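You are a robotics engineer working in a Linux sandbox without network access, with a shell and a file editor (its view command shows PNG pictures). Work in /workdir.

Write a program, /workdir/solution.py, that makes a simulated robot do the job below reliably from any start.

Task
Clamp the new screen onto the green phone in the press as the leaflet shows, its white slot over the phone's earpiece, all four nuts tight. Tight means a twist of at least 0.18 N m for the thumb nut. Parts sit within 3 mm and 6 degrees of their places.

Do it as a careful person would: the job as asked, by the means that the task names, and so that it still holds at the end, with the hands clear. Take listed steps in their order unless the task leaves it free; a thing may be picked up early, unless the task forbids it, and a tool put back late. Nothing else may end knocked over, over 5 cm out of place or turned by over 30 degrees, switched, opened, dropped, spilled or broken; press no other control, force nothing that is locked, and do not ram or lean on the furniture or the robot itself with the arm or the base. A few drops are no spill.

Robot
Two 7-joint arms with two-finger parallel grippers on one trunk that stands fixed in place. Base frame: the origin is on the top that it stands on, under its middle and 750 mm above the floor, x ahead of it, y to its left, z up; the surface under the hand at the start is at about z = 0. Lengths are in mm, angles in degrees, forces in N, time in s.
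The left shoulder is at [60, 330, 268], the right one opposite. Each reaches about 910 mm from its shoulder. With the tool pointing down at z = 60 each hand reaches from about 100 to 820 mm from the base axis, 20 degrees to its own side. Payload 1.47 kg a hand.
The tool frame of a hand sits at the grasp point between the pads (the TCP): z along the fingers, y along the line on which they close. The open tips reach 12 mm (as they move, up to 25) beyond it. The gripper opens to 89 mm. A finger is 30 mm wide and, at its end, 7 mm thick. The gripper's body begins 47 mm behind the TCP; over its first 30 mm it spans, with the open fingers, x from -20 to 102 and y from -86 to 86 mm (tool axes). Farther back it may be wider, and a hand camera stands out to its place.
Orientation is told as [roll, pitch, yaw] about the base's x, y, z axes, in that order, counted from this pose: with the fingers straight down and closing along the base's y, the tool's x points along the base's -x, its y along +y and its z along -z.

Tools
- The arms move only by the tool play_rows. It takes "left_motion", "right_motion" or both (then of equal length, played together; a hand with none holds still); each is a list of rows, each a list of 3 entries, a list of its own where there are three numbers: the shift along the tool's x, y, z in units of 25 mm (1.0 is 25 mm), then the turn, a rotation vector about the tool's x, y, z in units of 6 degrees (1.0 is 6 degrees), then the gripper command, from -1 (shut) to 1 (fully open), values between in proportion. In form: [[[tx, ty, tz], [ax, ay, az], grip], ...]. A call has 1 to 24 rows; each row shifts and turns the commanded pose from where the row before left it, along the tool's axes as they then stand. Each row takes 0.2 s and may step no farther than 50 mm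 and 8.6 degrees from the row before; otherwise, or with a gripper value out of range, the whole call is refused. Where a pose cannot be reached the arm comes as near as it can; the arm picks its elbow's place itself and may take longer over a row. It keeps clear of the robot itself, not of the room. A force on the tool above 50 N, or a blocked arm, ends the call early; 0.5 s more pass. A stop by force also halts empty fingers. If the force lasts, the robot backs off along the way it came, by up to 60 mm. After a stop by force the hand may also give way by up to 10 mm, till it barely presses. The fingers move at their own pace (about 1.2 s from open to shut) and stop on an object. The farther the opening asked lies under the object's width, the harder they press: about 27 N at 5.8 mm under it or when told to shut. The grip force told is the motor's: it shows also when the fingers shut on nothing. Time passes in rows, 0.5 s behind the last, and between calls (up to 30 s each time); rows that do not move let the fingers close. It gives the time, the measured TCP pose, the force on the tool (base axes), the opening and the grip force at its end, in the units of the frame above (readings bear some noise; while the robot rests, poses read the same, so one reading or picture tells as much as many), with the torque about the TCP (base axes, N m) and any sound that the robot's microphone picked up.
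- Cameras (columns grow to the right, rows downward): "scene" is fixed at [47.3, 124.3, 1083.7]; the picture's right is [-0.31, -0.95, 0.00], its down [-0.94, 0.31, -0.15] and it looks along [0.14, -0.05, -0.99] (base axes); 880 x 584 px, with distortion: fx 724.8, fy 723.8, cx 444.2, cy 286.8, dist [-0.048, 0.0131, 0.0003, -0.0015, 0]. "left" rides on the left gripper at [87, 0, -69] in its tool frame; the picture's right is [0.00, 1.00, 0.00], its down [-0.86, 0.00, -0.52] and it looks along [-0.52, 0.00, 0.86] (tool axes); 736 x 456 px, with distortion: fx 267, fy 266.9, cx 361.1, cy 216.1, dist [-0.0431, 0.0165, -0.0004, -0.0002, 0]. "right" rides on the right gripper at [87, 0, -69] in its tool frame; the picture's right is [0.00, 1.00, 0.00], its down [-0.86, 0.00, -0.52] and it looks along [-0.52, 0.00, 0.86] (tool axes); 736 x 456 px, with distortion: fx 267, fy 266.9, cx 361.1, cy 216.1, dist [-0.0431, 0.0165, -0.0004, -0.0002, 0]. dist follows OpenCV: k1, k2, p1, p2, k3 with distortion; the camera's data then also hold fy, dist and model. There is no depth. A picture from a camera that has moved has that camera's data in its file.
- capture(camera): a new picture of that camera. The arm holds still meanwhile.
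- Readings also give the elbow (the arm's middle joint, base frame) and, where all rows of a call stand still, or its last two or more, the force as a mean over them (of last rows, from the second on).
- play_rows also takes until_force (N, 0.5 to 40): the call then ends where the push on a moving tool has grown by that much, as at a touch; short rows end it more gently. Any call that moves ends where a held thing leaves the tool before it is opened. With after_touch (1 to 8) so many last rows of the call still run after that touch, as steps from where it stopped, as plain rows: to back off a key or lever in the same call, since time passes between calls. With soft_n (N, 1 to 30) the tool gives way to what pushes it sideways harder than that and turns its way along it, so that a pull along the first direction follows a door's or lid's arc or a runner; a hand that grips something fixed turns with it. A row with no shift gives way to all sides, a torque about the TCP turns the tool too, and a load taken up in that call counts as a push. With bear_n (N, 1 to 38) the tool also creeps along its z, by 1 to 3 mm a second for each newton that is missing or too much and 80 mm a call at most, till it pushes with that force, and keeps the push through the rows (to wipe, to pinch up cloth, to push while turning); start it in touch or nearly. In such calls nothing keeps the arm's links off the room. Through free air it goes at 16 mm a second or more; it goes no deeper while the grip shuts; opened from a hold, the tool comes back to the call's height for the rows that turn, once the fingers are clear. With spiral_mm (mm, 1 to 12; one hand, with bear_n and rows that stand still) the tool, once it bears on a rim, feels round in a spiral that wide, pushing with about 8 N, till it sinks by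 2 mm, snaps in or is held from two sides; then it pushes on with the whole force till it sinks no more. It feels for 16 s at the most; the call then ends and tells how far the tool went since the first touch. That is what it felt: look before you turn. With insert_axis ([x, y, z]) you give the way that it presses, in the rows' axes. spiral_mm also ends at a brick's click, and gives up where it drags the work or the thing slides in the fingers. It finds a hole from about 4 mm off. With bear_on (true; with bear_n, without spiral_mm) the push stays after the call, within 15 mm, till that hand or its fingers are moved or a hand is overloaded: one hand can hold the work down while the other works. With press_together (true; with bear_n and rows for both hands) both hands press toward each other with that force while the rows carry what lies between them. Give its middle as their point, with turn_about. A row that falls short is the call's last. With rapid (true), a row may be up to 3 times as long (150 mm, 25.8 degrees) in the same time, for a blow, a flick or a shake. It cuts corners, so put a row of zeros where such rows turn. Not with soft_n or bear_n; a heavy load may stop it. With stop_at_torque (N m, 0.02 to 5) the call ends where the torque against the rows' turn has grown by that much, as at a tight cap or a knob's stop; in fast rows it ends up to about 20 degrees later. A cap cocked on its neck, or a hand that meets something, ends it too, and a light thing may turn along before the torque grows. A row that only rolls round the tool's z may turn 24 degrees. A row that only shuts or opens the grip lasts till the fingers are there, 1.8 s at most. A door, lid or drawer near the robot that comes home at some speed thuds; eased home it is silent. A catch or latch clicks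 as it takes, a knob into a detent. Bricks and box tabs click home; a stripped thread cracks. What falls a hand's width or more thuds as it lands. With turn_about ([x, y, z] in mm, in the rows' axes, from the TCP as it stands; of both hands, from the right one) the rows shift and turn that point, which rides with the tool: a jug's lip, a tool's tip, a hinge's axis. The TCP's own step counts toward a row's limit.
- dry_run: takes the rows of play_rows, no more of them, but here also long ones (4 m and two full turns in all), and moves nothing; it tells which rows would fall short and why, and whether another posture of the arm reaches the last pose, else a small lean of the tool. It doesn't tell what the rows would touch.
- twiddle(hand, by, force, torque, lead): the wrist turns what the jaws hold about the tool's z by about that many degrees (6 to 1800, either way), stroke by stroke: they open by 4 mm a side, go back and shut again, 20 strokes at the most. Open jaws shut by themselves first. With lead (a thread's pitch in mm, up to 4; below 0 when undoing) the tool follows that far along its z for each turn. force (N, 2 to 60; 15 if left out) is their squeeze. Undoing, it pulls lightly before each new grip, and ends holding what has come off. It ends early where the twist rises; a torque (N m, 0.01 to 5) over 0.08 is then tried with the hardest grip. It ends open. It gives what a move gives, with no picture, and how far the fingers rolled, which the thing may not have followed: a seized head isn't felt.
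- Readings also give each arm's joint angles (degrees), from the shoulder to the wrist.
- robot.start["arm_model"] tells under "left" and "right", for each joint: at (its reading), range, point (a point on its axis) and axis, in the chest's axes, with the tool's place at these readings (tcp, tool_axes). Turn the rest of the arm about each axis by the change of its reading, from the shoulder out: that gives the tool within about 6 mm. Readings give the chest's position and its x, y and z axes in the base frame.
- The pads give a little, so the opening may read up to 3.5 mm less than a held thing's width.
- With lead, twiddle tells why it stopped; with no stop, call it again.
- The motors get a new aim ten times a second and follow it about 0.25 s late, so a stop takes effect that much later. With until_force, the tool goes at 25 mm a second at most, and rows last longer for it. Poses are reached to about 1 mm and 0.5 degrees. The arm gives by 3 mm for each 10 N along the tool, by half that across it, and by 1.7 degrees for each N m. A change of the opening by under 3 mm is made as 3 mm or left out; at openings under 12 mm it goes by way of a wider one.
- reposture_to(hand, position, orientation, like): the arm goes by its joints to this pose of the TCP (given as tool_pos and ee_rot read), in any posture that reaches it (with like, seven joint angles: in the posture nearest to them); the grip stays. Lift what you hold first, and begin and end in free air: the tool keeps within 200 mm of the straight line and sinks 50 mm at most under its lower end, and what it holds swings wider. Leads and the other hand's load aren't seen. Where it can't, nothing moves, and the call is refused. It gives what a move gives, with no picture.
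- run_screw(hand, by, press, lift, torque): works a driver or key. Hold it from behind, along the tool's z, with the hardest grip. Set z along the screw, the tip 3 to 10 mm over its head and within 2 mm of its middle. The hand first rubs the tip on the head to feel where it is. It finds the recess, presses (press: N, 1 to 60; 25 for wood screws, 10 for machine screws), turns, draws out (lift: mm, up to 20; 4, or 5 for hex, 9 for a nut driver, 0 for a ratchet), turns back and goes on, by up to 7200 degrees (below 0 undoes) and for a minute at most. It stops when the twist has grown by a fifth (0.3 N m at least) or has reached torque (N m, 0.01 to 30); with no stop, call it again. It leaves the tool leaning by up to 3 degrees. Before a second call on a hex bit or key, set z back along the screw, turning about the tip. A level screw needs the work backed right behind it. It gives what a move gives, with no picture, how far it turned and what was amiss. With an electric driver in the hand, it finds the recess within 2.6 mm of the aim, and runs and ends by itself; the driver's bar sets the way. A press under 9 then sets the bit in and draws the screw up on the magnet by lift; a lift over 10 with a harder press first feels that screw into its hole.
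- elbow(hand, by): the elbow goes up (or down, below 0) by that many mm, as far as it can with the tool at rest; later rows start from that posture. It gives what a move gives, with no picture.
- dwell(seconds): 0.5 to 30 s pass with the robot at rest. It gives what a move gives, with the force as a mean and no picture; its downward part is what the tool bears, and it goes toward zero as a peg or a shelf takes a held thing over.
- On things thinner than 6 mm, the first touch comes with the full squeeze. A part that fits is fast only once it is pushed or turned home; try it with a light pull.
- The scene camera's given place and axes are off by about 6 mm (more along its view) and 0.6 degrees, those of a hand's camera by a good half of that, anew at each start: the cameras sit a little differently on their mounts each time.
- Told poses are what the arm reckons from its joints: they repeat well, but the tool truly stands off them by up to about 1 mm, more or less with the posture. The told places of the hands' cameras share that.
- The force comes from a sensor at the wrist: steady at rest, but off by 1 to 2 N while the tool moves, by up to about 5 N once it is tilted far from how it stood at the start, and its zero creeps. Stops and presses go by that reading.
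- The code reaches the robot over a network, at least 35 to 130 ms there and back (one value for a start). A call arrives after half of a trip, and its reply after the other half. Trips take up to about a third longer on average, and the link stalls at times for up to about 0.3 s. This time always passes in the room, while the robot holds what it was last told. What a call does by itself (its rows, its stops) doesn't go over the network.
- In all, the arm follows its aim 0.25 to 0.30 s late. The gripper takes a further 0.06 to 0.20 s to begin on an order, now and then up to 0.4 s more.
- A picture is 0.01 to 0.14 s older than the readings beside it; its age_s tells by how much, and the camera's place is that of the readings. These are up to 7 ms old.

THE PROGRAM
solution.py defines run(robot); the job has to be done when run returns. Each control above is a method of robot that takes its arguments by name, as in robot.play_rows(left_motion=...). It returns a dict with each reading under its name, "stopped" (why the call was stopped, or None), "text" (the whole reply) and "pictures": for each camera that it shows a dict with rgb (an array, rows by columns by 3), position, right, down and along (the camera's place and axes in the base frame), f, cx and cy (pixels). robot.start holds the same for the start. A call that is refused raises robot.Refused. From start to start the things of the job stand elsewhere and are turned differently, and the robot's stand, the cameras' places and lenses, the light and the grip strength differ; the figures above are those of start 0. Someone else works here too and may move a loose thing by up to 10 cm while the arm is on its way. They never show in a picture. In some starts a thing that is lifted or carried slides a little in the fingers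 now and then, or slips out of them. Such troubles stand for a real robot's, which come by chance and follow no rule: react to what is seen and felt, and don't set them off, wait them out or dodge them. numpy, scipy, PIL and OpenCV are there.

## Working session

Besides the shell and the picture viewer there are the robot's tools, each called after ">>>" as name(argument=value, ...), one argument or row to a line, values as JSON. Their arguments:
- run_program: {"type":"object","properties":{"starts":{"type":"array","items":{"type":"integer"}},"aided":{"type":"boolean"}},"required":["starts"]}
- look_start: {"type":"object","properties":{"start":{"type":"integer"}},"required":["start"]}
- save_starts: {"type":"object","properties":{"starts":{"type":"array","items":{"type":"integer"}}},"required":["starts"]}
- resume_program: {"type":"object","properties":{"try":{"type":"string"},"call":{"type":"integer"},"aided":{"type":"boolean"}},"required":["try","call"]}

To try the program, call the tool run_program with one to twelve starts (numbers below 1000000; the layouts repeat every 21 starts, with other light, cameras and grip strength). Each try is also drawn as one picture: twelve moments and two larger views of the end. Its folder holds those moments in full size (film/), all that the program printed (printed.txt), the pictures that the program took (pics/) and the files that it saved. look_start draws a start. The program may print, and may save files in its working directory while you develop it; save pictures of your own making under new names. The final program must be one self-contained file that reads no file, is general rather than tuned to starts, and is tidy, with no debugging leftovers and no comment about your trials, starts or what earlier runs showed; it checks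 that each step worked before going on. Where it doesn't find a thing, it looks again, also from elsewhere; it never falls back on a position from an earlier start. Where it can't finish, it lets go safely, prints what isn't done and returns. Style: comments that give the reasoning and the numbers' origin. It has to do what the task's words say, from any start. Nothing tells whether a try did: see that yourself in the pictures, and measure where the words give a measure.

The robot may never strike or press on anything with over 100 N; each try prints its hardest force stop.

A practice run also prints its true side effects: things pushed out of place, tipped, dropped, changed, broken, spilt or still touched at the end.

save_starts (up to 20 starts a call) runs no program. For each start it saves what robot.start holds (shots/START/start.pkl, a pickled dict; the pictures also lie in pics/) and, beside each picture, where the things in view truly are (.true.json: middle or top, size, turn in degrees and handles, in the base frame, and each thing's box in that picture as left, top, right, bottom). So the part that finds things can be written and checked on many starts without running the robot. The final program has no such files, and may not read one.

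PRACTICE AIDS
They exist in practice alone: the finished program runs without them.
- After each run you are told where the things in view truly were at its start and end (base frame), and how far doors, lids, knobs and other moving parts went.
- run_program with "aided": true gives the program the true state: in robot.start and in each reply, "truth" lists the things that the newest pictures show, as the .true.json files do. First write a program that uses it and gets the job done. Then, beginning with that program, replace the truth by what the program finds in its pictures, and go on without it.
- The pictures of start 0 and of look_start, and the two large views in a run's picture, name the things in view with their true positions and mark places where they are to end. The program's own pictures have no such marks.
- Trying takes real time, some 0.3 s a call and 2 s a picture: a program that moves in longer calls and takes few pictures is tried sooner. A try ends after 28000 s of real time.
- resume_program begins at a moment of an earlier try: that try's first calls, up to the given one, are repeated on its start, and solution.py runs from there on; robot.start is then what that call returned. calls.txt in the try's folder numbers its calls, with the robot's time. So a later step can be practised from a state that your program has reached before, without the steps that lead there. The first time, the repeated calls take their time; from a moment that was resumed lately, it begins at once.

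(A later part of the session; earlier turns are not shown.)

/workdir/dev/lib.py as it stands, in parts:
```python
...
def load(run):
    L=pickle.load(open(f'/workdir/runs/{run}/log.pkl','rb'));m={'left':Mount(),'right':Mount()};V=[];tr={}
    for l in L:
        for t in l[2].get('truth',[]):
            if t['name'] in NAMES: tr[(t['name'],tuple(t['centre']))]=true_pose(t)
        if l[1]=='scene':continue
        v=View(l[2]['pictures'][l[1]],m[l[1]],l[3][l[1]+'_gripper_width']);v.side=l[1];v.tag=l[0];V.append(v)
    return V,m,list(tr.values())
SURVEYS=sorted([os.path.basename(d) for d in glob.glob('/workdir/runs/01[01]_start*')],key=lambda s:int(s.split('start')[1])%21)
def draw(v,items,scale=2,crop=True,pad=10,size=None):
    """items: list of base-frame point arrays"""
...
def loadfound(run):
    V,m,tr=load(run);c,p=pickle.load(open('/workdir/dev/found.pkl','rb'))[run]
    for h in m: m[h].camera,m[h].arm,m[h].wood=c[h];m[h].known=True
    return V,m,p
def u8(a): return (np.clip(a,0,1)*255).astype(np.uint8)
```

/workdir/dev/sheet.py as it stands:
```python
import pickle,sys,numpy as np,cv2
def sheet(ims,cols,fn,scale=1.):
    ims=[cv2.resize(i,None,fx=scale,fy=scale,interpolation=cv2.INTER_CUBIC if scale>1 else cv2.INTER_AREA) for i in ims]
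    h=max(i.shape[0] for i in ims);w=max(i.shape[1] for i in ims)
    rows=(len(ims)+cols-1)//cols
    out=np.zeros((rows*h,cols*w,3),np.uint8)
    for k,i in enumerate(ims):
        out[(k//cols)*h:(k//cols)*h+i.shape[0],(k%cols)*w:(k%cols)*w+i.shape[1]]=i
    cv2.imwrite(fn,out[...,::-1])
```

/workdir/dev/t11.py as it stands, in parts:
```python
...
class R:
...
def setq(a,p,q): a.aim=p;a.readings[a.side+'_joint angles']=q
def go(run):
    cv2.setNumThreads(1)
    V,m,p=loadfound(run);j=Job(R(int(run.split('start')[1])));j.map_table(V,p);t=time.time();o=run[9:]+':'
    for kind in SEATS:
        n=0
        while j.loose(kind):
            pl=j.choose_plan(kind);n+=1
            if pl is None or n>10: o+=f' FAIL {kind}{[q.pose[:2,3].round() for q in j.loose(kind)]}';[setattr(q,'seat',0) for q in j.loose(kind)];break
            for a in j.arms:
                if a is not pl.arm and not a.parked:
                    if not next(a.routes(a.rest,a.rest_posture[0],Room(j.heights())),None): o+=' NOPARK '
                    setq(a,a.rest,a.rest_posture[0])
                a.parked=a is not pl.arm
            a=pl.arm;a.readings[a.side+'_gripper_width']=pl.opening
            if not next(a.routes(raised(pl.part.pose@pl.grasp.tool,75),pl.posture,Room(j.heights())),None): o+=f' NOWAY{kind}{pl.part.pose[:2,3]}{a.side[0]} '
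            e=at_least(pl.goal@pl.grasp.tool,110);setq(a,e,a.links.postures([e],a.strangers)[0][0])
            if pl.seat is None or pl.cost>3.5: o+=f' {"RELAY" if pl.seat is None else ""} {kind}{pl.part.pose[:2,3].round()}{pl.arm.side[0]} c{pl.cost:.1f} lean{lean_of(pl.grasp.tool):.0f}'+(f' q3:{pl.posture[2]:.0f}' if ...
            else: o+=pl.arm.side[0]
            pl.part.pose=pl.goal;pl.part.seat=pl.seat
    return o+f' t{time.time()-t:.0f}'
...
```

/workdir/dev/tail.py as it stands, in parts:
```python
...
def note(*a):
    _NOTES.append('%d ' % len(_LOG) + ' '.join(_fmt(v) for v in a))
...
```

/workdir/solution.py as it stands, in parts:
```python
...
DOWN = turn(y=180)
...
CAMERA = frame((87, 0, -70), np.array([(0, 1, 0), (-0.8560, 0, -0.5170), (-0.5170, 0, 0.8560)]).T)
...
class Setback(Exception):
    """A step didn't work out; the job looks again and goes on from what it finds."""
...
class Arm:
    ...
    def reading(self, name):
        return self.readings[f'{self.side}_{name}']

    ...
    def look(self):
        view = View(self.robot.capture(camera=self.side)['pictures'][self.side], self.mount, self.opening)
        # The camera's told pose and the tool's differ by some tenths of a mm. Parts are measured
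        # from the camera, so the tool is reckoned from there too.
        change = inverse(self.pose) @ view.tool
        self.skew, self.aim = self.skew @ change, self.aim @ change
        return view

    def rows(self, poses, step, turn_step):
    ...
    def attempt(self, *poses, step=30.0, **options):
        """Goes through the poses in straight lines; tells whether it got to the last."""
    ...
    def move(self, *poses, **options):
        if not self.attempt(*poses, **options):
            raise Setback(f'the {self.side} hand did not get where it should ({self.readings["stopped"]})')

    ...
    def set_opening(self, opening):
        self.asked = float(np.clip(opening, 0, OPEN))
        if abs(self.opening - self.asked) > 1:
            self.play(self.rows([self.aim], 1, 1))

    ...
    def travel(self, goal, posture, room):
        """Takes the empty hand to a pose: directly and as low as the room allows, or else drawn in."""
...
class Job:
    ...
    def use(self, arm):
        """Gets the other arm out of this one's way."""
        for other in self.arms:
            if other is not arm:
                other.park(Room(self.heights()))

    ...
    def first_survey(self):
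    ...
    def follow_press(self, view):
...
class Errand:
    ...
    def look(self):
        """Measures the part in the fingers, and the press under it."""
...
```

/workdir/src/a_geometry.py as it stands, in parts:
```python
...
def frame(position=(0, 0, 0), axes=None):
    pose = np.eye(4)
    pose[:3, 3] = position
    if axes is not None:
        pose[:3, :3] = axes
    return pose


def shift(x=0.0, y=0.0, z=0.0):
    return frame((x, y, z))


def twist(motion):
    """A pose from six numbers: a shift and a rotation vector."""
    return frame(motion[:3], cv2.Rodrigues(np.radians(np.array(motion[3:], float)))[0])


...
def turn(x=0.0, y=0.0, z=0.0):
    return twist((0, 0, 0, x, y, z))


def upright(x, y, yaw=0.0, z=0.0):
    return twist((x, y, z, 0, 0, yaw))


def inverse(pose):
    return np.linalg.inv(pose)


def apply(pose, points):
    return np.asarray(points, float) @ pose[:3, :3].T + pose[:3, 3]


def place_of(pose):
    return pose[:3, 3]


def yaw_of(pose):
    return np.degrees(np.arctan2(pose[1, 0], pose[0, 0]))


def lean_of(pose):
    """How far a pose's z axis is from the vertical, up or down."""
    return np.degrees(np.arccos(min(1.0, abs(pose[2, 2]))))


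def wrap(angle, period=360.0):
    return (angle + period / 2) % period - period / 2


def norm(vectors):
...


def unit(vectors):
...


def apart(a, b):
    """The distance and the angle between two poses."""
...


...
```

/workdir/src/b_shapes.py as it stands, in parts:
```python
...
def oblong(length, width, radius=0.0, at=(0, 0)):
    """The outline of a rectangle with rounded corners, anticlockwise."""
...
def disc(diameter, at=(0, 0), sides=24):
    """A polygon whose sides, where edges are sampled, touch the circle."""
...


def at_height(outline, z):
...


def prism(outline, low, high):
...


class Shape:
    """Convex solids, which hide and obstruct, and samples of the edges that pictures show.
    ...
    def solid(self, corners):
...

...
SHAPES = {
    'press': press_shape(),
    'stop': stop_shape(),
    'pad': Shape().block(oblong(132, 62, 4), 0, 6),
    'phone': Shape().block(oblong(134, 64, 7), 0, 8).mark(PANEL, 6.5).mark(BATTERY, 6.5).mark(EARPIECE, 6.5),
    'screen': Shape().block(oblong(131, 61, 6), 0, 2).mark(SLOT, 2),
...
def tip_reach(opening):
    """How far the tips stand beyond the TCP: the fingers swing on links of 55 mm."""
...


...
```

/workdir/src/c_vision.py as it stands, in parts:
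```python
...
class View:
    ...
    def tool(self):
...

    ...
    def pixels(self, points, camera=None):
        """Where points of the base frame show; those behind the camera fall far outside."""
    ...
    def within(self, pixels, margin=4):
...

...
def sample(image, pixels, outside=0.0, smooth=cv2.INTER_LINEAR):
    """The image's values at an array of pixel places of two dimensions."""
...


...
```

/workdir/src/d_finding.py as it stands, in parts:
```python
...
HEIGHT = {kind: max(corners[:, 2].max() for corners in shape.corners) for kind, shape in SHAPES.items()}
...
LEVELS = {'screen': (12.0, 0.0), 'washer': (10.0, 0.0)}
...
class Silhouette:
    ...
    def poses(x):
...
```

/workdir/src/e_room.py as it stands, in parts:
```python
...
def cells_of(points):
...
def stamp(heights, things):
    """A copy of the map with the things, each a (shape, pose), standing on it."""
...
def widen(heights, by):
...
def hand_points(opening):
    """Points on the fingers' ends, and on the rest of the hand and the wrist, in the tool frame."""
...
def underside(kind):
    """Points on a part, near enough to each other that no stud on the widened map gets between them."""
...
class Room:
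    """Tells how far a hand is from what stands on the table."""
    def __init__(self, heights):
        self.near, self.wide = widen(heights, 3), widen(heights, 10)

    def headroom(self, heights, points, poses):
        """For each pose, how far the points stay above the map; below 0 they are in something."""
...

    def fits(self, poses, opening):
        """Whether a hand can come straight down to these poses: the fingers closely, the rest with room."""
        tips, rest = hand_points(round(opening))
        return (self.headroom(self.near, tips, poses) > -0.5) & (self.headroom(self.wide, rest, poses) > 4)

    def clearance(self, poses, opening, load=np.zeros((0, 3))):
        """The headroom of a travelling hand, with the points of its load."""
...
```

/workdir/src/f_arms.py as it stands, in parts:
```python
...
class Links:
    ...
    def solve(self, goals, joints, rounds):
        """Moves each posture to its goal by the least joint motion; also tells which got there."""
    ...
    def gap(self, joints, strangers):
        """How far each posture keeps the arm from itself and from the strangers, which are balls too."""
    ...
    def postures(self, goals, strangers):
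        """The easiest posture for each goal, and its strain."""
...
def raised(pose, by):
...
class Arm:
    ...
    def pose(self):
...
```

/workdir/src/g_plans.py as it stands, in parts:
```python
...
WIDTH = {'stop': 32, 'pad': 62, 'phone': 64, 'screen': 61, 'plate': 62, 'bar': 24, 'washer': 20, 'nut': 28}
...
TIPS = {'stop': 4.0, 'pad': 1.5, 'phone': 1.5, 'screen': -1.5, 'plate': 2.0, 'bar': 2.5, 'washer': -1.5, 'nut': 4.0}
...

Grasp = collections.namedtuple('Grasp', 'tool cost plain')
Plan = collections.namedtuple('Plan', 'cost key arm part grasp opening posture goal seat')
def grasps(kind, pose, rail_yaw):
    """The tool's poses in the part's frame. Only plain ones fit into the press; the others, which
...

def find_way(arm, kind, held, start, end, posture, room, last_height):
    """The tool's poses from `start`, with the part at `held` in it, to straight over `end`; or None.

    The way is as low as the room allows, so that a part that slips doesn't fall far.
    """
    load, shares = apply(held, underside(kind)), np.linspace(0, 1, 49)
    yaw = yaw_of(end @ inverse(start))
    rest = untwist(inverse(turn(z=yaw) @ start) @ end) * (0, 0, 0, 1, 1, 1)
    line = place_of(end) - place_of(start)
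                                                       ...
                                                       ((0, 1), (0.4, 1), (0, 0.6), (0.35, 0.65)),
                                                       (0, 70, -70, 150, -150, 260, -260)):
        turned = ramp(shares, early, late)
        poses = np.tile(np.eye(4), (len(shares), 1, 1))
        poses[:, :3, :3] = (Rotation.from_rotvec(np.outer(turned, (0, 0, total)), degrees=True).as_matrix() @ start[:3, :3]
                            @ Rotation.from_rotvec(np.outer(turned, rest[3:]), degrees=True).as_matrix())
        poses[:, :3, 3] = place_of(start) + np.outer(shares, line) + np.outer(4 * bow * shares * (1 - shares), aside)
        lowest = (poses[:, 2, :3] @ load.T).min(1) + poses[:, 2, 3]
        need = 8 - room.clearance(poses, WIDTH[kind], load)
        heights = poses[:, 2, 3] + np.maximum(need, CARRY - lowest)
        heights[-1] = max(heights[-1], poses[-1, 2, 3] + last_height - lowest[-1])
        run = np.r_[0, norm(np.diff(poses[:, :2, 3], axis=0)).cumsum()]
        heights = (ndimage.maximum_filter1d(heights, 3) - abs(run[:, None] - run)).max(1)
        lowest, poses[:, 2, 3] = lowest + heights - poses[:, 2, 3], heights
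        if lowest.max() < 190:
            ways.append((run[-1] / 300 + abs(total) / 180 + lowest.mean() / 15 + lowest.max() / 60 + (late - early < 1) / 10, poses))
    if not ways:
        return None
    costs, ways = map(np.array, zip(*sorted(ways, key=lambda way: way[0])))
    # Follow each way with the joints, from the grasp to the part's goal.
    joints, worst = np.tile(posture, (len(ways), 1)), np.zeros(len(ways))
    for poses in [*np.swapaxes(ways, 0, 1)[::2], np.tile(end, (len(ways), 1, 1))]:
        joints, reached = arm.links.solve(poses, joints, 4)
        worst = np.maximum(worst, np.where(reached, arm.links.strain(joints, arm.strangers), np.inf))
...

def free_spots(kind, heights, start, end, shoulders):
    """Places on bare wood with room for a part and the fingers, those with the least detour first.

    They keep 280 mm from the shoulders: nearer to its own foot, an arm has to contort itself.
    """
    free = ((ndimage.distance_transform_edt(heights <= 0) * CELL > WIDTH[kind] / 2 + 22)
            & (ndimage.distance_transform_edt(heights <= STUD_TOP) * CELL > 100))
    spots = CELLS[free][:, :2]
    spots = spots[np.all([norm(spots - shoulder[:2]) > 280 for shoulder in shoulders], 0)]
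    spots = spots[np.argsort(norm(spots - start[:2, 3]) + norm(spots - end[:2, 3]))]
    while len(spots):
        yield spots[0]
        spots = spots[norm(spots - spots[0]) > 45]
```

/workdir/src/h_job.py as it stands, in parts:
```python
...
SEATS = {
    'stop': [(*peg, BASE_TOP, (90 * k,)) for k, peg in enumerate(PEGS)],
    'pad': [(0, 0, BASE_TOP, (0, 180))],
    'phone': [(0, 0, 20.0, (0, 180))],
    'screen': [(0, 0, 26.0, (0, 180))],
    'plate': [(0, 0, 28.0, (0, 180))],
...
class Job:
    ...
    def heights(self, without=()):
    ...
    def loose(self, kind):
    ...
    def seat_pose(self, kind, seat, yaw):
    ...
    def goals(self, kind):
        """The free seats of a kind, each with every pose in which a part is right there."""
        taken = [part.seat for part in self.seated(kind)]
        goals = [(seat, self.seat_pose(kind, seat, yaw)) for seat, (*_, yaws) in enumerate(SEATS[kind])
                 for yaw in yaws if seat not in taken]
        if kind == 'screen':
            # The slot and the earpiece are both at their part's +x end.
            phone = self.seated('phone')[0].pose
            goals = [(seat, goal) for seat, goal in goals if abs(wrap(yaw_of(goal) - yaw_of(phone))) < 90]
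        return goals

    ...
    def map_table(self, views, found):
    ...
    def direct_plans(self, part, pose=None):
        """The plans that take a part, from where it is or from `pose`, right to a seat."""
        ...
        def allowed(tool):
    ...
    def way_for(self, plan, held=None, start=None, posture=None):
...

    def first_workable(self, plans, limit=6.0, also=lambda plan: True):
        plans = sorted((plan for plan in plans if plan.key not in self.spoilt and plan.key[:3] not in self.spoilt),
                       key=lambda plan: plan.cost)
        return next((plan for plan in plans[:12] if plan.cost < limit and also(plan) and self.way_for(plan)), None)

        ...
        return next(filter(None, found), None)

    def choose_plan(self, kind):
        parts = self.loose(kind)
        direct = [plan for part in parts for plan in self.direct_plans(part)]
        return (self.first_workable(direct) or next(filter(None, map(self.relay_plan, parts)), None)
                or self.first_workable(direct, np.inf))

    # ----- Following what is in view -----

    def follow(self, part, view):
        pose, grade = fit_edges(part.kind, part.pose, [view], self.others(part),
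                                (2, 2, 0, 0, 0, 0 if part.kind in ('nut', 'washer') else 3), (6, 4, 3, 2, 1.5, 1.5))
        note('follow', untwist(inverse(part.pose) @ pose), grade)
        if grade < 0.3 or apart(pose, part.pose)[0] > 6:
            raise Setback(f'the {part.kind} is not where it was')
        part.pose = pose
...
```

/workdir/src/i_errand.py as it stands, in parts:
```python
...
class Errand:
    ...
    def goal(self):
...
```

```bash
cd /workdir; cat > dev/t13.py <<'E'
# why a part has no plan:  t13.py layout kind x y
from t11 import *
np.set_printoptions(precision=0,formatter={'float':lambda v:'%d'%v if abs(v)<1e9 else 'inf'})
def prep(n,kind,x,y,last=True):
    run=SURVEYS[n%21];V,m,p=loadfound(run);j=Job(R(int(run.split('start')[1])));j.map_table(V,p)
    part=min(j.loose(kind),key=lambda q:norm(q.pose[:2,3]-(x,y)))
    for k in SEATS:
        for q in j.loose(k):
            if q is not part and (k!=kind or last):
                q.seat,q.pose=j.goals(k)[0]
        if k==kind:break
    return j,part
def why(n,kind,x,y):
    j,part=prep(n,kind,x,y);room=Room(j.heights([part]));G=grasps(kind,part.pose,j.rail_yaw)
    tools=np.array([part.pose@g.tool for g in G]);fit=room.fits(tools,WIDTH[kind]+6)
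    o=f'{n} {kind} {part.pose[:2,3]} yaw {yaw_of(part.pose):.0f} grasps {len(G)} fit {fit.sum()}'
    for a in j.arms:
        q,s=a.links.postures(tools,a.strangers);o+=f' | {a.side} reach {np.isfinite(s).sum()} both {(np.isfinite(s)&fit).sum()} best {s[fit].min() if fit.any() else 0:.1f}'
    print(o,'direct',len(j.direct_plans(part)))
    H=j.heights([part]);c=cells_of(part.pose[:3,3]).astype(int);im=cv2.applyColorMap(u8(np.sqrt(H/265)),cv2.COLORMAP_JET)
    cv2.polylines(im,[cv2.convexHull(cells_of(apply(part.pose,np.concatenate(SHAPES[kind].corners)))[:,::-1].round().astype(np.int32))],True,(255,255,255))
    im=np.pad(im,((100,100),(100,100),(0,0)))[c[0]+15:c[0]+185,c[1]+15:c[1]+185][::-1,::-1]
    return cv2.resize(im,None,fx=2,fy=2,interpolation=cv2.INTER_NEAREST)
if __name__=='__main__':
    ims=[why(int(a.split(',')[0]),a.split(',')[1],*map(float,a.split(',')[2:])) for a in sys.argv[1:]]
    while len(ims)%4: ims.append(ims[0]*0)
    cv2.imwrite('/tmp/v.png',np.vstack([np.hstack(ims[i:i+4]) for i in range(0,len(ims),4)]))
E
export OMP_NUM_THREADS=1; python3 dev/t13.py 1,stop,174,444 6,phone,275,272 8,bar,123,433 12,stop,191,-271 15,pad,469,69 18,stop,201,329 14,phone,283,486 4,pad,375,156
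```

```text
1 stop [173 444] yaw 180 grasps 28 fit 20 | right reach 0 both 0 best inf | left reach 12 both 9 best 0.3 direct 0
6 phone [274 272] yaw -92 grasps 42 fit 0 | right reach 38 both 0 best 0.0 | left reach 42 both 0 best 0.0 direct 0
8 bar [123 432] yaw 14 grasps 98 fit 24 | right reach 0 both 0 best inf | left reach 32 both 18 best 0.3 direct 0
12 stop [191 -270] yaw -97 grasps 28 fit 16 | right reach 12 both 8 best 0.4 | left reach 14 both 10 best 0.0 direct 0
15 pad [468 69] yaw 90 grasps 42 fit 0 | right reach 42 both 0 best 0.0 | left reach 42 both 0 best 0.0 direct 0
18 stop [200 328] yaw -71 grasps 28 fit 4 | right reach 6 both 0 best inf | left reach 10 both 0 best inf direct 0
14 phone [283 485] yaw 72 grasps 42 fit 2 | right reach 0 both 0 best inf | left reach 42 both 2 best 4.7 direct 0
4 pad [374 156] yaw 172 grasps 42 fit 1 | right reach 42 both 1 best 0.0 | left reach 42 both 1 best 0.9 direct 0
```

View /tmp/v.png

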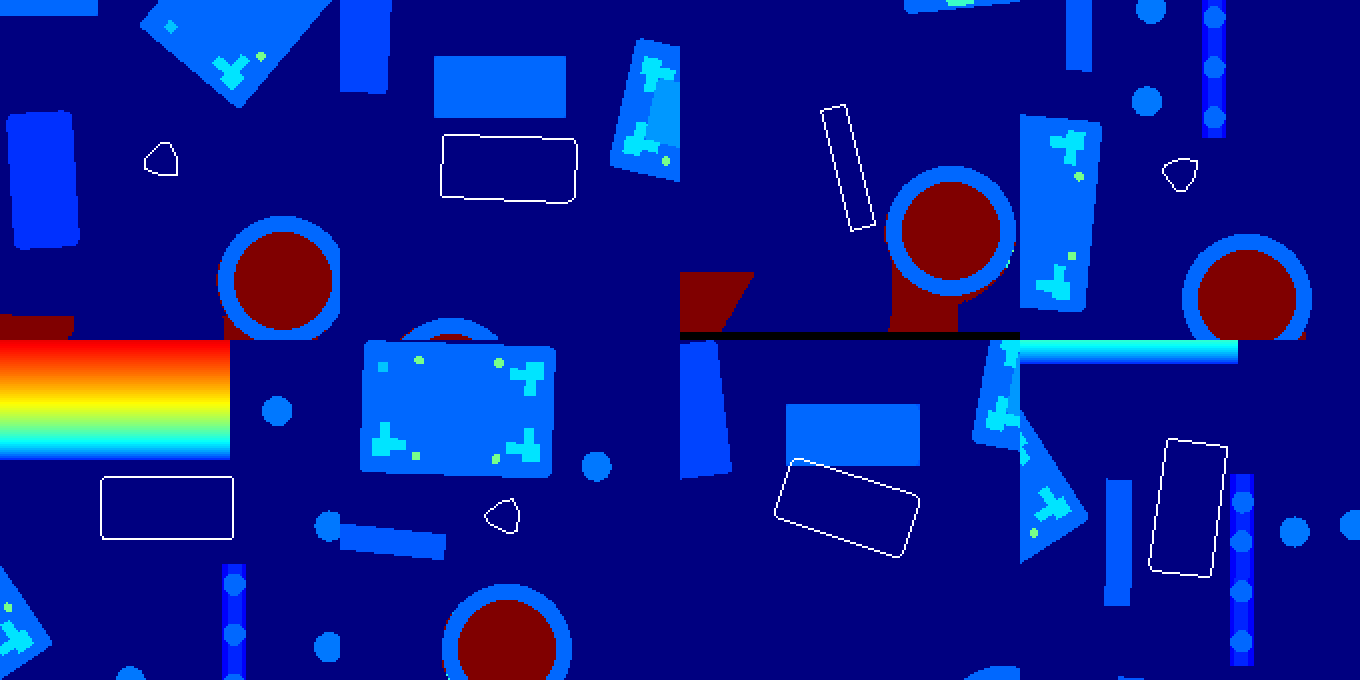

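```bash
cd /workdir; python3 - <<'E'
p='/workdir/src/g_plans.py';s=open(p).read()
a=s.index("Grasp = collections");b=s.index('def find_way(')
s=s[:a]+'''Grasp = collections.namedtuple('Grasp', 'tool width cost plain')
Pick = collections.namedtuple('Pick', 'cost key grasp opening posture')
Plan = collections.namedtuple('Plan', 'cost key arm part grasp opening posture goal seat')


def lowest_point(kind, pose):
    return apply(pose, np.concatenate(SHAPES[kind].corners))[:, 2].min()


def pinches(kind, pose, rail_yaw):
    """Where the fingers can close on a part, as (x, y, bearing, width, cost) in its own frame."""
    if kind == 'stop':
        # In line with one arm, between its end and the socket's outer face; or else across the corners.
        return [(-3.5, -8, 90, 32, 0), (-8, -3.5, 0, 32, 0), (-4, -4, 45, 33.9, 1), (-11.5, -11.5, 135, 35.4, 1.5)]
    if kind not in ('washer', 'nut'):
        return [(x, 0, 90, WIDTH[kind], abs(x) / 12) for x in (0, 10, -10, 25, -25, 42, -42)]
    if lean_of(pose) > 8:
        bearings = [np.degrees(np.arctan2(pose[2, 1], pose[2, 0])) + 90]
    elif kind == 'washer' and pose[2, 3] == LEVELS['washer'][0]:
        bearings = [rail_yaw - yaw_of(pose) + 90]
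    else:
        bearings = range(0, 180, 30)
    return [(0, 0, bearing, WIDTH[kind], 0) for bearing in bearings]


def grasps(kind, pose, rail_yaw):
    """The tool's poses in the part's frame. Only plain ones fit into the press; the others, which
    lean the hand or hold a part by its end or its corners, are for getting it out of a tight place."""
    height, found = HEIGHT[kind], []
    leans = (0, 15, -15, 30, -30, 45, -45, 60, -60)[:9 if height > 10 else 5 if height > 5 else 1]
    floor = max(lowest_point(kind, pose) + min(TIPS[kind], 1.5), 0.7)
    # Taken by its upper half only, a part needs less room beside it, but may slide less before it falls.
    depths = ((height / 2 - TIPS[kind], 0), (0, 1.5))[:1 + (height > 6)]
    for (x, y, bearing, width, cost), flip, lean, (depth, extra) in itertools.product(
            pinches(kind, pose, rail_yaw), (0, 180), leans, depths):
        closing = (pose @ turn(z=bearing + flip))[:3, 0]
        if abs(closing[2]) > 0.65 or (extra and lean):
            continue
        down = unit(closing * closing[2] - (0, 0, 1))
        # Leaning about the closing axis keeps the pads flat on the part, but lowers one corner of the tips.
        tips = (frame(apply(pose, (x, y, height / 2)), np.c_[np.cross(closing, down), closing, down])
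                @ turn(y=lean) @ shift(z=depth))
        tips = raised(tips, max(floor - apply(tips, at_height(oblong(30, width + 15), 0))[:, 2].min(), 0))
        found.append(Grasp(inverse(pose) @ tips @ shift(z=-tip_reach(width)), width, cost + extra + abs(lean) / 12,
                           cost < 1 and lean == 0 and pose[2, 2] > 0.998))
    return found


def pick_options(arm, part, room, rail_yaw, plain):
    """The grasps that the arm can make, the easiest first."""
    fitting = []
    for k, grasp in enumerate(grasps(part.kind, part.pose, rail_yaw)):
        # The fingers come down with 6 mm of play on each side, or with less where neighbours are close.
        for play, cost in ((6, 0), (3, 1.5), (2, 4)) if grasp.plain or not plain else ():
            if room.fits((part.pose @ grasp.tool)[None], grasp.width + 2 * play, tight=play < 3)[0]:
                fitting.append((grasp.cost + cost, k, grasp, grasp.width + 2 * play))
                break
    if not fitting:
        return []
    postures, strains = arm.links.postures([part.pose @ grasp.tool for _, _, grasp, _ in fitting], arm.strangers)
    spot = tuple((place_of(part.pose) // 20).tolist())
    return sorted((Pick(cost + strain, (arm.side, spot, k, plain), grasp, opening, posture)
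                   for (cost, k, grasp, opening), posture, strain in zip(fitting, postures, strains) if strain < np.inf),
                  key=lambda pick: pick.cost)


def pair_up(arm, part, picks, goals, room, allowed):
    """Plans that join the picks with goals, each a (seat, part's pose, cost), that the same hand can reach."""
    pairs = [(pick, goal) for pick in picks for goal in goals if allowed(goal[1] @ pick.grasp.tool)]
    tools = np.array([pose @ pick.grasp.tool for pick, (_, pose, _) in pairs]).reshape(-1, 4, 4)
    fitting = np.flatnonzero(room.fits(tools, max(pick.grasp.width for pick in picks) + 10)) if pairs else []
    if not len(fitting):
        return []
    # Many pairs end in the same pose of the tool.
    _, first, same = np.unique(tools[fitting].reshape(-1, 16).round(2), axis=0, return_index=True, return_inverse=True)
    postures, strains = arm.links.postures(tools[fitting][first], arm.strangers)
    return [Plan(pick.cost + cost + strains[k] + norm(place_of(pose) - place_of(part.pose)) / 500
                 + abs(postures[k, 6] - pick.posture[6]) / 300 + 0.5 * arm.parked,
                 pick.key, arm, part, pick.grasp, pick.opening, pick.posture, pose, seat)
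            for (pick, (seat, pose, cost)), k in zip((pairs[i] for i in fitting), same.ravel()) if strains[k] < np.inf]


'''+s[b:]
open(p,'w').write(s)

p='/workdir/src/e_room.py';s=open(p).read()
s=s.replace("        self.near, self.wide = widen(heights, 3), widen(heights, 10)","        self.bare, self.near, self.wide = heights, widen(heights, 3), widen(heights, 10)")
s=s.replace('''    def fits(self, poses, opening):''','''    def fits(self, poses, opening, tight=False):''')
s=s.replace('''        return (self.headroom(self.near, tips, poses) > -0.5) & (self.headroom(self.wide, rest, poses) > 4)''','''        return ((self.headroom(self.bare if tight else self.near, tips, poses) > -0.5)
                & (self.headroom(self.near if tight else self.wide, rest, poses) > 4))''')
open(p,'w').write(s)

p='/workdir/src/h_job.py';s=open(p).read()
a=s.index("    def first_workable(");b=s.index("    # ----- Following what")
s=s[:a]+'''    def first_workable(self, plans, limit=np.inf, also=lambda plan: True):
        plans = sorted((plan for plan in plans if plan.key not in self.spoilt), key=lambda plan: plan.cost)
        return next((plan for plan in plans[:16] if plan.cost < limit and also(plan) and self.way_for(plan)), None)

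    def table_plans(self, part, picks, away_from=()):
        """For one free spot after the other, the plans that lay the part down there."""
        heights = stamp(self.heights([part]), away_from)
        room, shoulders = Room(heights), [arm.links.shoulder for arm in self.arms]
        for x, y in itertools.islice(free_spots(part.kind, heights, part.pose, self.press.pose, shoulders), 16):
            goals = [(None, upright(x, y, yaw) @ tilt, cost) for tilt, cost in rightings(part.kind, part.pose)
                     for yaw in range(0, 360, 30)]
            free = room.headroom(room.wide, underside(part.kind) * (1, 1, 0), np.array([goal[1] for goal in goals])) > -1
            yield [plan for arm in picks for plan in pair_up(
                arm, part, picks[arm], list(itertools.compress(goals, free)), room, lambda tool: lean_of(tool) < 65)]

    def any_picks(self, part):
        room = Room(self.heights([part]))
        return {arm: [pick for pick in pick_options(arm, part, room, self.rail_yaw, plain=False)
                      if pick.key not in self.spoilt][:8] for arm in self.arms}

    def relay_plan(self, part, limit, away_from=()):
        """A plan that lays a part down where a hand can take it on to its seat at less than that cost."""
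        @functools.lru_cache(maxsize=None)
        def leads_on(x, y, yaw):
            return any(onward.cost < limit for onward in self.direct_plans(part, upright(x, y, yaw)))

        def useful(plan):
            return limit == np.inf or lean_of(plan.goal) > 1 or leads_on(*plan.goal[:2, 3], round(yaw_of(plan.goal)))
        picks = {arm: [pick for pick in picks if pick.cost < limit + 1] for arm, picks in self.any_picks(part).items()}
        found = (self.first_workable(plans, limit + 2, useful) for plans in self.table_plans(part, picks, away_from))
        return next(filter(None, found), None) if any(picks.values()) else None

    def clearing_plan(self, part):
        """A plan that moves a neighbour without which a part could be grasped."""
        for other in self.parts:
            # The screen and the washers are thin, and better left on their stand and their rail.
            if (other is not part and other.seat is None and other.kind not in ('press', 'screen', 'washer')
                    and apart(other.pose, part.pose)[0] < 160):
                room = Room(self.heights([part, other]))
                if any(pick.cost < 7 for arm in self.arms for pick in pick_options(arm, part, room, self.rail_yaw, False)):
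                    plan = self.relay_plan(other, np.inf, [(Shape().solid(prism(disc(220), 0, 1)), part.pose)])
                    if plan:
                        return plan
        return None

    def choose_plan(self, kind):
        """The easiest way to get on with that kind: right to a seat, or else by way of the table."""
        parts = self.loose(kind)
        direct = [plan for part in parts for plan in self.direct_plans(part)]
        for limit in (4, 7, 12):
            plans = itertools.chain((self.first_workable(direct, limit),),
                                    (self.relay_plan(part, limit - 0.5) for part in parts),
                                    (self.clearing_plan(part) for part in parts if limit == 7 and not direct))
            plan = next(filter(None, plans), None)
            if plan:
                return plan
        return self.first_workable(direct)

'''+s[b:]
s=s.replace('''        goals = [(seat, self.seat_pose(kind, seat, yaw)) for seat,''','''        goals = [(seat, self.seat_pose(kind, seat, yaw), 0) for seat,''')
s=s.replace('''            goals = [(seat, goal) for seat, goal in goals if abs(wrap(yaw_of(goal) - yaw_of(phone))) < 90]''','''            goals = [goal for goal in goals if abs(wrap(yaw_of(goal[1]) - yaw_of(phone))) < 90]''')
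open(p,'w').write(s)

p='/workdir/src/g_plans.py';s=open(p).read()
s=s.replace('''def free_spots(''','''def rightings(kind, pose):
    """The attitudes, each with a cost, in which to let go of a part that now lies at `pose`.

    A part that has tipped over needn't be set quite upright: from 30 degrees off, it falls the rest.
    One that lies on its head is first laid on its side.
    """
    if kind in ('pad', 'plate', 'bar', 'washer') and pose[2, 2] < 0:
        pose = pose @ turn(x=180)
    up, angle = pose[2, :3], np.degrees(np.arccos(np.clip(pose[2, 2], -1, 1)))
    if angle < 40:
        return [(turn(z=yaw_of(pose)), 0)]
    if angle > 140:
        tilts = [(turn(x=100) @ turn(z=yaw), 0) for yaw in range(0, 360, 90)]
    else:
        axis = unit(np.cross(up, (0, 0, 1)))
        tilts = [(twist(np.r_[0, 0, 0, rest * axis]), rest / 15) for rest in (0, 15, 30)]
    return [(raised(tilt, -lowest_point(kind, tilt)), cost) for tilt, cost in tilts]


def free_spots(''')
open(p,'w').write(s)
p='/workdir/dev/t13.py';s=open(p).read()
s=s.replace("j.goals(k)[0]","j.goals(k)[0][:2]").replace("WIDTH[kind]+6)","WIDTH[kind]+4,True)")
open(p,'w').write(s)
p='/workdir/dev/t11.py';s=open(p).read()
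s=s.replace("""{kind}{pl.part.pose[:2,3].round()}{pl.arm.side[0]} c{pl.cost:.1f} lean{lean_of(pl.grasp.tool):.0f}'""","""{pl.part.kind}{pl.part.pose[:2,3].round()}{pl.arm.side[0]} c{pl.cost:.1f} L{lean_of(pl.grasp.tool):.0f}{" TIGHT" if pl.opening-pl.grasp.width<5 else ""}'""").replace("""if pl.seat is None or pl.cost>3.5: o+=f' {"RELAY" if pl.seat is None else ""} ""","""if pl.cost>4 or pl.part.kind!=kind: o+=f' {"R" if pl.seat is None else "D"}:""").replace("else: o+=pl.arm.side[0]","else: o+=pl.arm.side[0] if pl.seat is not None else '*'").replace("+(f' q3:{pl.posture[2]:.0f}' if pl.cost>3.5 else '')","+f' q{pl.posture[2]:.0f} '")
open(p,'w').write(s)
E
export OMP_NUM_THREADS=1; time python3 dev/t11.py
```

```text
21:rrl*rr*lllllllllllll t8
22:rl*l*llllll R:bar[68 204]r c4.8 L30 q7 llllrrl*l*r t10
2:rr*l*lllllllllrlllrl t8
3:rl*l*lllllr*lllrlllrl t9
4: NOWAYstop[74 161]r r R:stop[222 362]l c4.1 L15 q67 l*l*l R:pad[375 156]r c5.8 L15 q1 lllll*lllllllll t11
5:lll*ll*llll*lllrlll*r*l t11
6:rl*l*llrrllllllllllr t8
7:lr*l*llllll R:bar[149 338]l c9.7 L30 q48 llllllll*l t10
8:rrl R:stop[169 346]l c4.1 L30 q24 lllll R:bar[84 212]r c4.6 L30 q7 r FAIL bar[array([123, 433])]rrrlllrr t55
9:rrl R:stop[168 293]r c4.7 L15 q5 rr R:phone[190 500]l c4.8 L30 q-1 lllllllrrrrr*r t9
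10:l R:stop[179 268]l c4.2 L30 q-53 l R:stop[160 307]r c4.2 L15 q4 l*lllllllllrlllrl t10
11:rrl*ll*rrllllllllllr t9
33:lll NOWAYstop[257 -230]l  R:nut[257 -230]l c0.3 L0 q-2  FAIL stop[array([191, -271])]lrlllllllllll*l t56
13:rrl*r NOWAYpad[466 174]r rllll*rrrrllrr*l t12
14:rrl*ll R:phone[283 486]r c7.2 L30 q-1 lllrlllllllll t8
15:rl NOWAYstop[67 155]r r*l R:pad[469 69]l c4.2 L0 TIGHT q0 lllllrrrrllllr t9
16:rrl*ll*lllllllllllrl t8
17:r*r R:stop[42 227]l c5.3 L30 q57 r R:stop[102 -9]r c6.6 L60 q-10 rr R:phone[179 446]l c4.2 L15 q-55 llllrrrrrrrrr t9
18:*r*r*l R:stop[201 329]r c8.8 L30 TIGHT q4 llllll*lllrlrll*l t11
19:lrl*lllllllllrrr*r*r*l t9
20:rr*r*rr R:phone[159 458]l c4.6 L30 q-44 llllllllllll*l t8
real	2m45.604s
user	5m13.852s
sys	0m8.855s
```

```bash
cd /workdir; cat > /tmp/a.py <<'E'
import sys; sys.path.insert(0,'/workdir/dev')
from t13 import *
np.set_printoptions(precision=1,formatter=None)
j,part=prep(6,'phone',275,272);pl=j.choose_plan('phone');print(pl.cost,pl.opening,pl.grasp.tool[:3,3],[p.pose[:3,3] for p in j.loose('screen')])
for n,k,x,y in ((8,'bar',123,433),(12,'stop',191,-271)):
    j,part=prep(n,k,x,y);picks=j.any_picks(part);print({a.side:[(round(p.cost,1),round(lean_of(p.grasp.tool))) for p in v[:4]] for a,v in picks.items()},[(g[0],g[1][:2,3]) for g in j.goals(k)])
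    for plans in itertools.islice(j.table_plans(part,picks),4):
        plans=sorted(plans,key=lambda p:p.cost)
        print(len(plans),plans[0].goal[:2,3],[(round(p.cost,1),bool(j.way_for(p)),round(min([o.cost for o in j.direct_plans(part,p.goal)],default=99),1)) for p in plans[:4]])
for n,k,x,y,side in ((4,'stop',74,161,0),(13,'pad',466,174,0),(15,'stop',67,155,0)):
    j,part=prep(n,k,x,y);pl=j.choose_plan(k);a=pl.arm;setq(a,a.rest,a.rest_posture[0]);a.readings[a.side+'_gripper_width']=pl.opening;room=Room(j.heights())
    for h in (0,75,150,300):
        g=raised(pl.part.pose@pl.grasp.tool,h);q,r=a.links.solve(g[None],pl.posture[None],20);print(n,h,a.side,q[0].round(),r,a.links.gap(q,a.strangers),room.clearance(g[None],pl.opening))
E
python3 /tmp/a.py
```

```text
1.938366769094736 76 [ 0.   0.  24.3] [array([356.1, 280.6,  12. ])]
{'right': [], 'left': [(np.float64(3.6), 30), (np.float64(4.2), 30), (np.float64(4.5), 30), (np.float64(4.9), 30)]} [(1, array([356.8, 247.9])), (1, array([356.8, 247.9]))]
8 [286. 496.] [(np.float64(4.1), False, np.float64(2.7)), (np.float64(4.7), False, np.float64(2.7)), (np.float64(5.4), False, np.float64(2.7)), (np.float64(5.7), False, np.float64(2.7))]
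58 [254. 532.] [(np.float64(4.0), False, np.float64(1.2)), (np.float64(4.0), False, np.float64(1.1)), (np.float64(4.1), False, np.float64(1.2)), (np.float64(4.2), False, np.float64(1.3))]Traceback (most recent call last):
  File "/tmp/a.py", line 9, in <module>
    print(len(plans),plans[0].goal[:2,3],[(round(p.cost,1),bool(j.way_for(p)),round(min([o.cost for o in j.direct_plans(part,p.goal)],default=99),1)) for p in plans[:4]])
                     ~~~~~^^^
IndexError: list index out of range
```

```bash
cd /workdir; python3 - <<'E'
p='/workdir/src/e_room.py';s=open(p).read()
a=s.index("    def fits(self")
s=s[:a]+'''    def fits(self, poses, width, play, tight=False):
        """Whether a hand can come straight down to these poses and close on that width from so much
        play on each side: the fingers closely, the rest with room."""
        (tips, rest), (closing, _) = hand_points(round(width + 2 * play)), hand_points(round(width + play))
        return ((self.headroom(self.bare if tight else self.near, np.r_[tips, closing], poses) > -0.5)
                & (self.headroom(self.near if tight else self.wide, rest, poses) > 4))

    def clearance(self, poses, opening, load=np.zeros((0, 3)), closely=False):
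        """The headroom of a travelling hand, with the points of its load."""
        return self.headroom(self.bare if closely else self.wide, np.concatenate([*hand_points(round(opening)), load]), poses)
'''
open(p,'w').write(s)
p='/workdir/src/g_plans.py';s=open(p).read()
s=s.replace("grasp.width + 2 * play, tight=play < 3)","grasp.width, play, tight=play < 3)").replace("max(pick.grasp.width for pick in picks) + 10)","max(pick.grasp.width for pick in picks), 5)")
s=s.replace('''        need = 8 - room.clearance(poses, WIDTH[kind], load)
''','''        run = np.r_[0, norm(np.diff(poses[:, :2, 3], axis=0)).cumsum()]
        # Where the part starts from, it may be closer to things than it is allowed to come on its way.
        need = 8 - room.clearance(poses, WIDTH[kind], load)
        need[run < 12] = 8 - room.clearance(poses[run < 12], WIDTH[kind], load, closely=True)
''').replace('''        run = np.r_[0, norm(np.diff(poses[:, :2, 3], axis=0)).cumsum()]
        heights = (ndimage''','''        heights = (ndimage''')
open(p,'w').write(s)
p='/workdir/dev/t13.py';s=open(p).read()
s=s.replace("WIDTH[kind]+4,True)","WIDTH[kind],2,True)")
open(p,'w').write(s)
E
sed -i 's/print(len(plans),plans\[0\]/plans and print(len(plans),plans[0]/; s/round(p.cost,1)/float(round(p.cost,1))/g; s/round(min(\[o.cost for o in j.direct_plans(part,p.goal)\],default=99),1)/float(round(min([o.cost for o in j.direct_plans(part,p.goal)],default=99),1))/' /tmp/a.py; python3 /tmp/a.py
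```

```text
4.510618843315515 68 [ 0.   0.  21.8] [array([356.1, 280.6,  12. ])]
{'right': [], 'left': [(3.6, 30), (4.2, 30), (4.5, 30), (4.9, 30)]} [(1, array([356.8, 247.9])), (1, array([356.8, 247.9]))]
8 [286. 496.] [(4.1, True, 2.7), (4.7, True, 2.7), (5.4, True, 2.7), (5.7, True, 2.7)]
58 [254. 532.] [(4.0, True, 1.2), (4.0, True, 1.1), (4.1, True, 1.2), (4.2, True, 1.3)]
{'right': [(3.0, 30), (3.4, 30), (3.8, 30), (3.9, 30)], 'left': [(1.3, 15), (1.4, 15), (1.9, 15), (2.3, 15)]} [(3, array([ 76.2, -63.5]))]
64 [184. -10.] [(1.9, True, 99.0), (2.0, True, 99.0), (2.0, True, 99.0), (2.1, True, 99.0)]
76 [ 320. -110.] [(1.8, True, 99.0), (1.9, True, 99.0), (1.9, True, 99.0), (2.1, True, 99.0)]
88 [230. -14.] [(1.9, True, 99.0), (1.9, True, 99.0), (1.9, True, 99.0), (2.0, True, 99.0)]
142 [276. -14.] [(1.9, True, 99.0), (1.9, True, 99.0), (2.0, True, 99.0), (2.0, True, 99.0)]
4 0 right [ 85.  22.   4. 126.  -3.  33. -91.] [ True] [25.5] [-13.9]
4 75 right [ 84.  12.   5. 124.  -1.  44. -92.] [ True] [-2.1] [61.1]
4 150 right [ 83.   6.   6. 119.  -1.  56. -93.] [ True] [-31.] [136.1]
4 300 right [ 82.   1.   6. 100.  -0.  80. -93.] [ True] [-51.6] [286.1]
13 0 right [ 50.  49.   2.  79.  -2.  52. -26.] [ True] [218.3] [-3.4]
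13 75 right [ 50.  43.   2.  77.  -1.  60. -26.] [ True] [221.6] [71.6]
13 150 right [ 50.  39.   2.  71.  -1.  70. -27.] [ True] [224.2] [146.6]
13 300 right [ 50.  46.   2.  35.  -1. 100. -27.] [ True] [218.4] [296.6]
15 0 right [ 89.  23.  -0. 123.   0.  34. -94.] [ True] [15.8] [-13.9]
15 75 right [ 89.  14.  -0. 121.   0.  45. -94.] [ True] [-11.4] [61.1]
15 150 right [ 89.   7.  -0. 117.   0.  56. -94.] [ True] [-38.8] [136.1]
15 300 right [ 89.   3.  -0.  97.   0.  80. -94.] [ True] [-58.] [286.1]
```

```bash
cd /workdir; cat > /tmp/a.py <<'E'
import sys; sys.path.insert(0,'/workdir/dev')
from lib import *
V,m,p=loadfound(SURVEYS[12]);ims=[]
print([(k,q[:2,3],round(yaw_of(q))) for k,q in p if k=='press'])
for v in V:
    c=v.pixels(np.array([10.,-20,60]))
    if v.within(c,30) and sample(v.open_view,c[None,None])[0,0]>.5:
        pts=[np.concatenate([np.linspace(a,b,12) for a,b in zip(r,np.roll(r,-1,0))]) for r in (at_height(oblong(170,54,at=(-17,0)),125),)]+[at_height(disc(100),0),at_height(disc(100),95)]
        ims.append(draw(v,pts,4,True,25,560));print(v.tag,place_of(v.pose))
ims=[np.pad(i,((0,560-i.shape[0]),(0,560-i.shape[1]),(0,0))) for i in ims[:6]]
while len(ims)%3: ims.append(ims[0]*0)
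cv2.imwrite('/tmp/v.png',(255*(np.vstack([np.hstack(ims[i:i+3]) for i in range(0,len(ims),3)])/255)**.7).astype(np.uint8)[...,::-1])
E
python3 /tmp/a.py
```

```text
[('press', array([ 147.46, -110.98]), 175)]
survey [334.33 -18.31 425.62]
survey [327.67  23.03 417.15]
```

View /tmp/v.png

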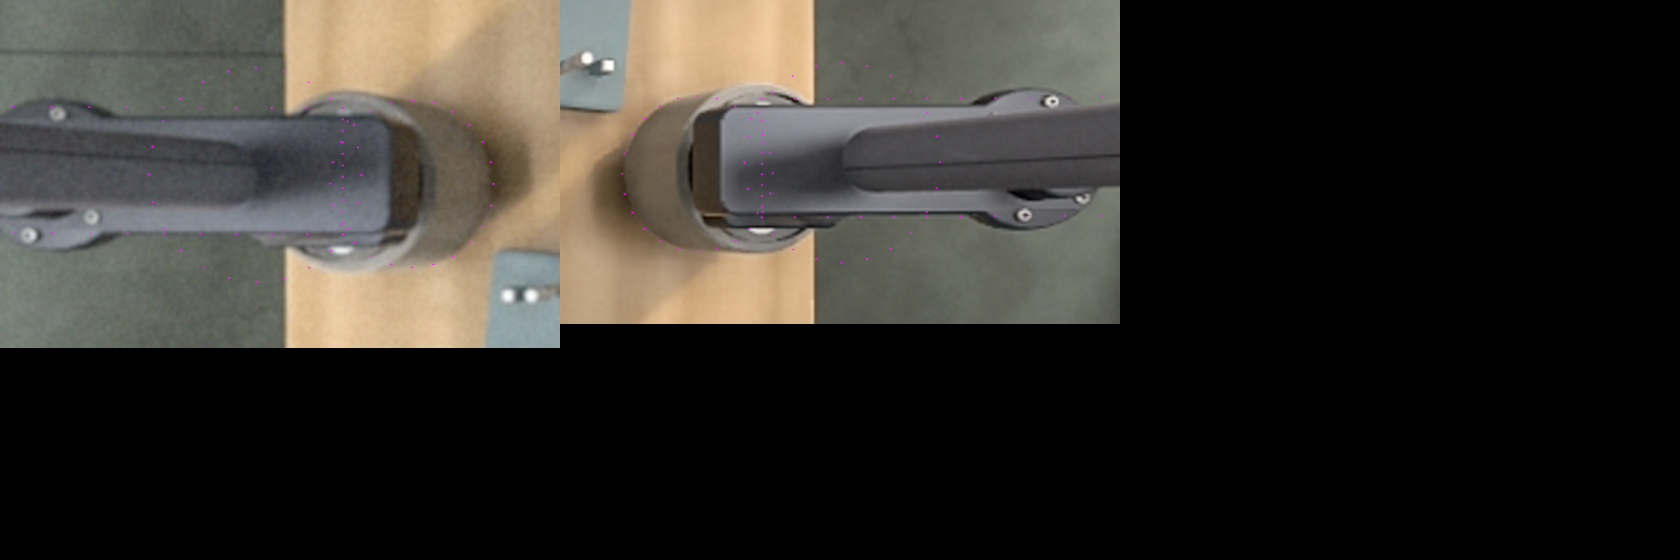

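```bash
cd /workdir; cat > dev/e9.py <<'E'

def lookat(eye,target):
    z=unit(np.subtract(target,eye).astype(float));x=unit(np.cross(z,(0,0,1)));return frame(eye,np.c_[x,np.cross(z,x),z])
def run(robot):
    job=Job(robot);R,L=job.arms;job.first_survey();room=Room(job.heights())
    def go(a,g):
        q,s=a.links.postures([g],a.strangers)
        if s[0]==np.inf: raise Setback('no posture')
        a.travel(g,q[0],room)
    def dry(a,ps):
        try: return robot.dry_run(**{a.side+'_motion':a.rows(ps,1e3,1e3)})['text']
        except robot.Refused as e: return 'REF '+str(e)
    if job.press.pose[0,3]<200:
        job.use(R);V=[]
        for eye in ((190,-150,230),(230,0,220),(190,150,230),(100,110,290),(100,-110,290)):
            for flip in (0,180):
                try: go(R,lookat(eye,(20,0,80))@turn(z=flip)@inverse(CAMERA))
                except Setback as e: note('skip',eye,flip,e);continue
                v=R.look();V.append((v.rgb,v.pose,v.focal,v.centre,v.distortion));break
        import pickle;pickle.dump(V,open('mast.pkl','wb'))
        R.set_opening(42)
        for yaw in (0,90,180,270):
            try: go(R,upright(260,0,yaw,200)@DOWN)
            except Setback as e: note('skip',yaw,e);continue
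            for b in (0,-45):
              for z in (42,80):
                ps=[upright(r*np.cos(np.radians(b)),r*np.sin(np.radians(b)),yaw,z)@DOWN for r in range(240,10,-10)]
                t=dry(R,ps);import re;m=re.search(r'row (\d+)',t);note('mast',yaw,b,z,250-10*int(m.group(1)) if m else 'ok',t[t.find('('):][:50])
        return
    a=L;job.use(a);a.set_opening(40)
    P=job.press.pose
    side=1 if P[1,1]<0 else -1
    def tool(d,z,x=0): return job.press.pose@shift(x,side*(65+d+20),z+tip_reach(40))@DOWN
    if abs(yaw_of(P))<90:
        t0=tool;tool=lambda d,z,x=0:t0(d,z,x)@turn(z=180)
    go(a,tool(0,90));job.follow_press(a.look());a.move(tool(0,50));job.follow_press(a.look())
    a.move(tool(24,8));a.attempt(tool(24,-4),step=2,until_force=3);note('table',a.pose[2,3]-tip_reach(a.opening),a.opening,a.readings['stopped'] is None)
    for d in (5,6.5,8,9,10,11,12,13,14,15,16,17):
        a.attempt(raised(a.aim,20));a.move(tool(d,18));a.attempt(tool(d,-3),step=2,until_force=3)
        q=inverse(job.press.pose)@a.pose;note('d',side*q[1,3]-65-a.opening/2,'tip',a.pose[2,3]-tip_reach(a.opening),a.reading('wrist_force'))
    a.attempt(raised(a.aim,50));job.follow_press(a.look())
E
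cat src/*.py dev/e9.py dev/tail.py > solution.py; python3 -m py_compile solution.py
```

```text
(no output)
```

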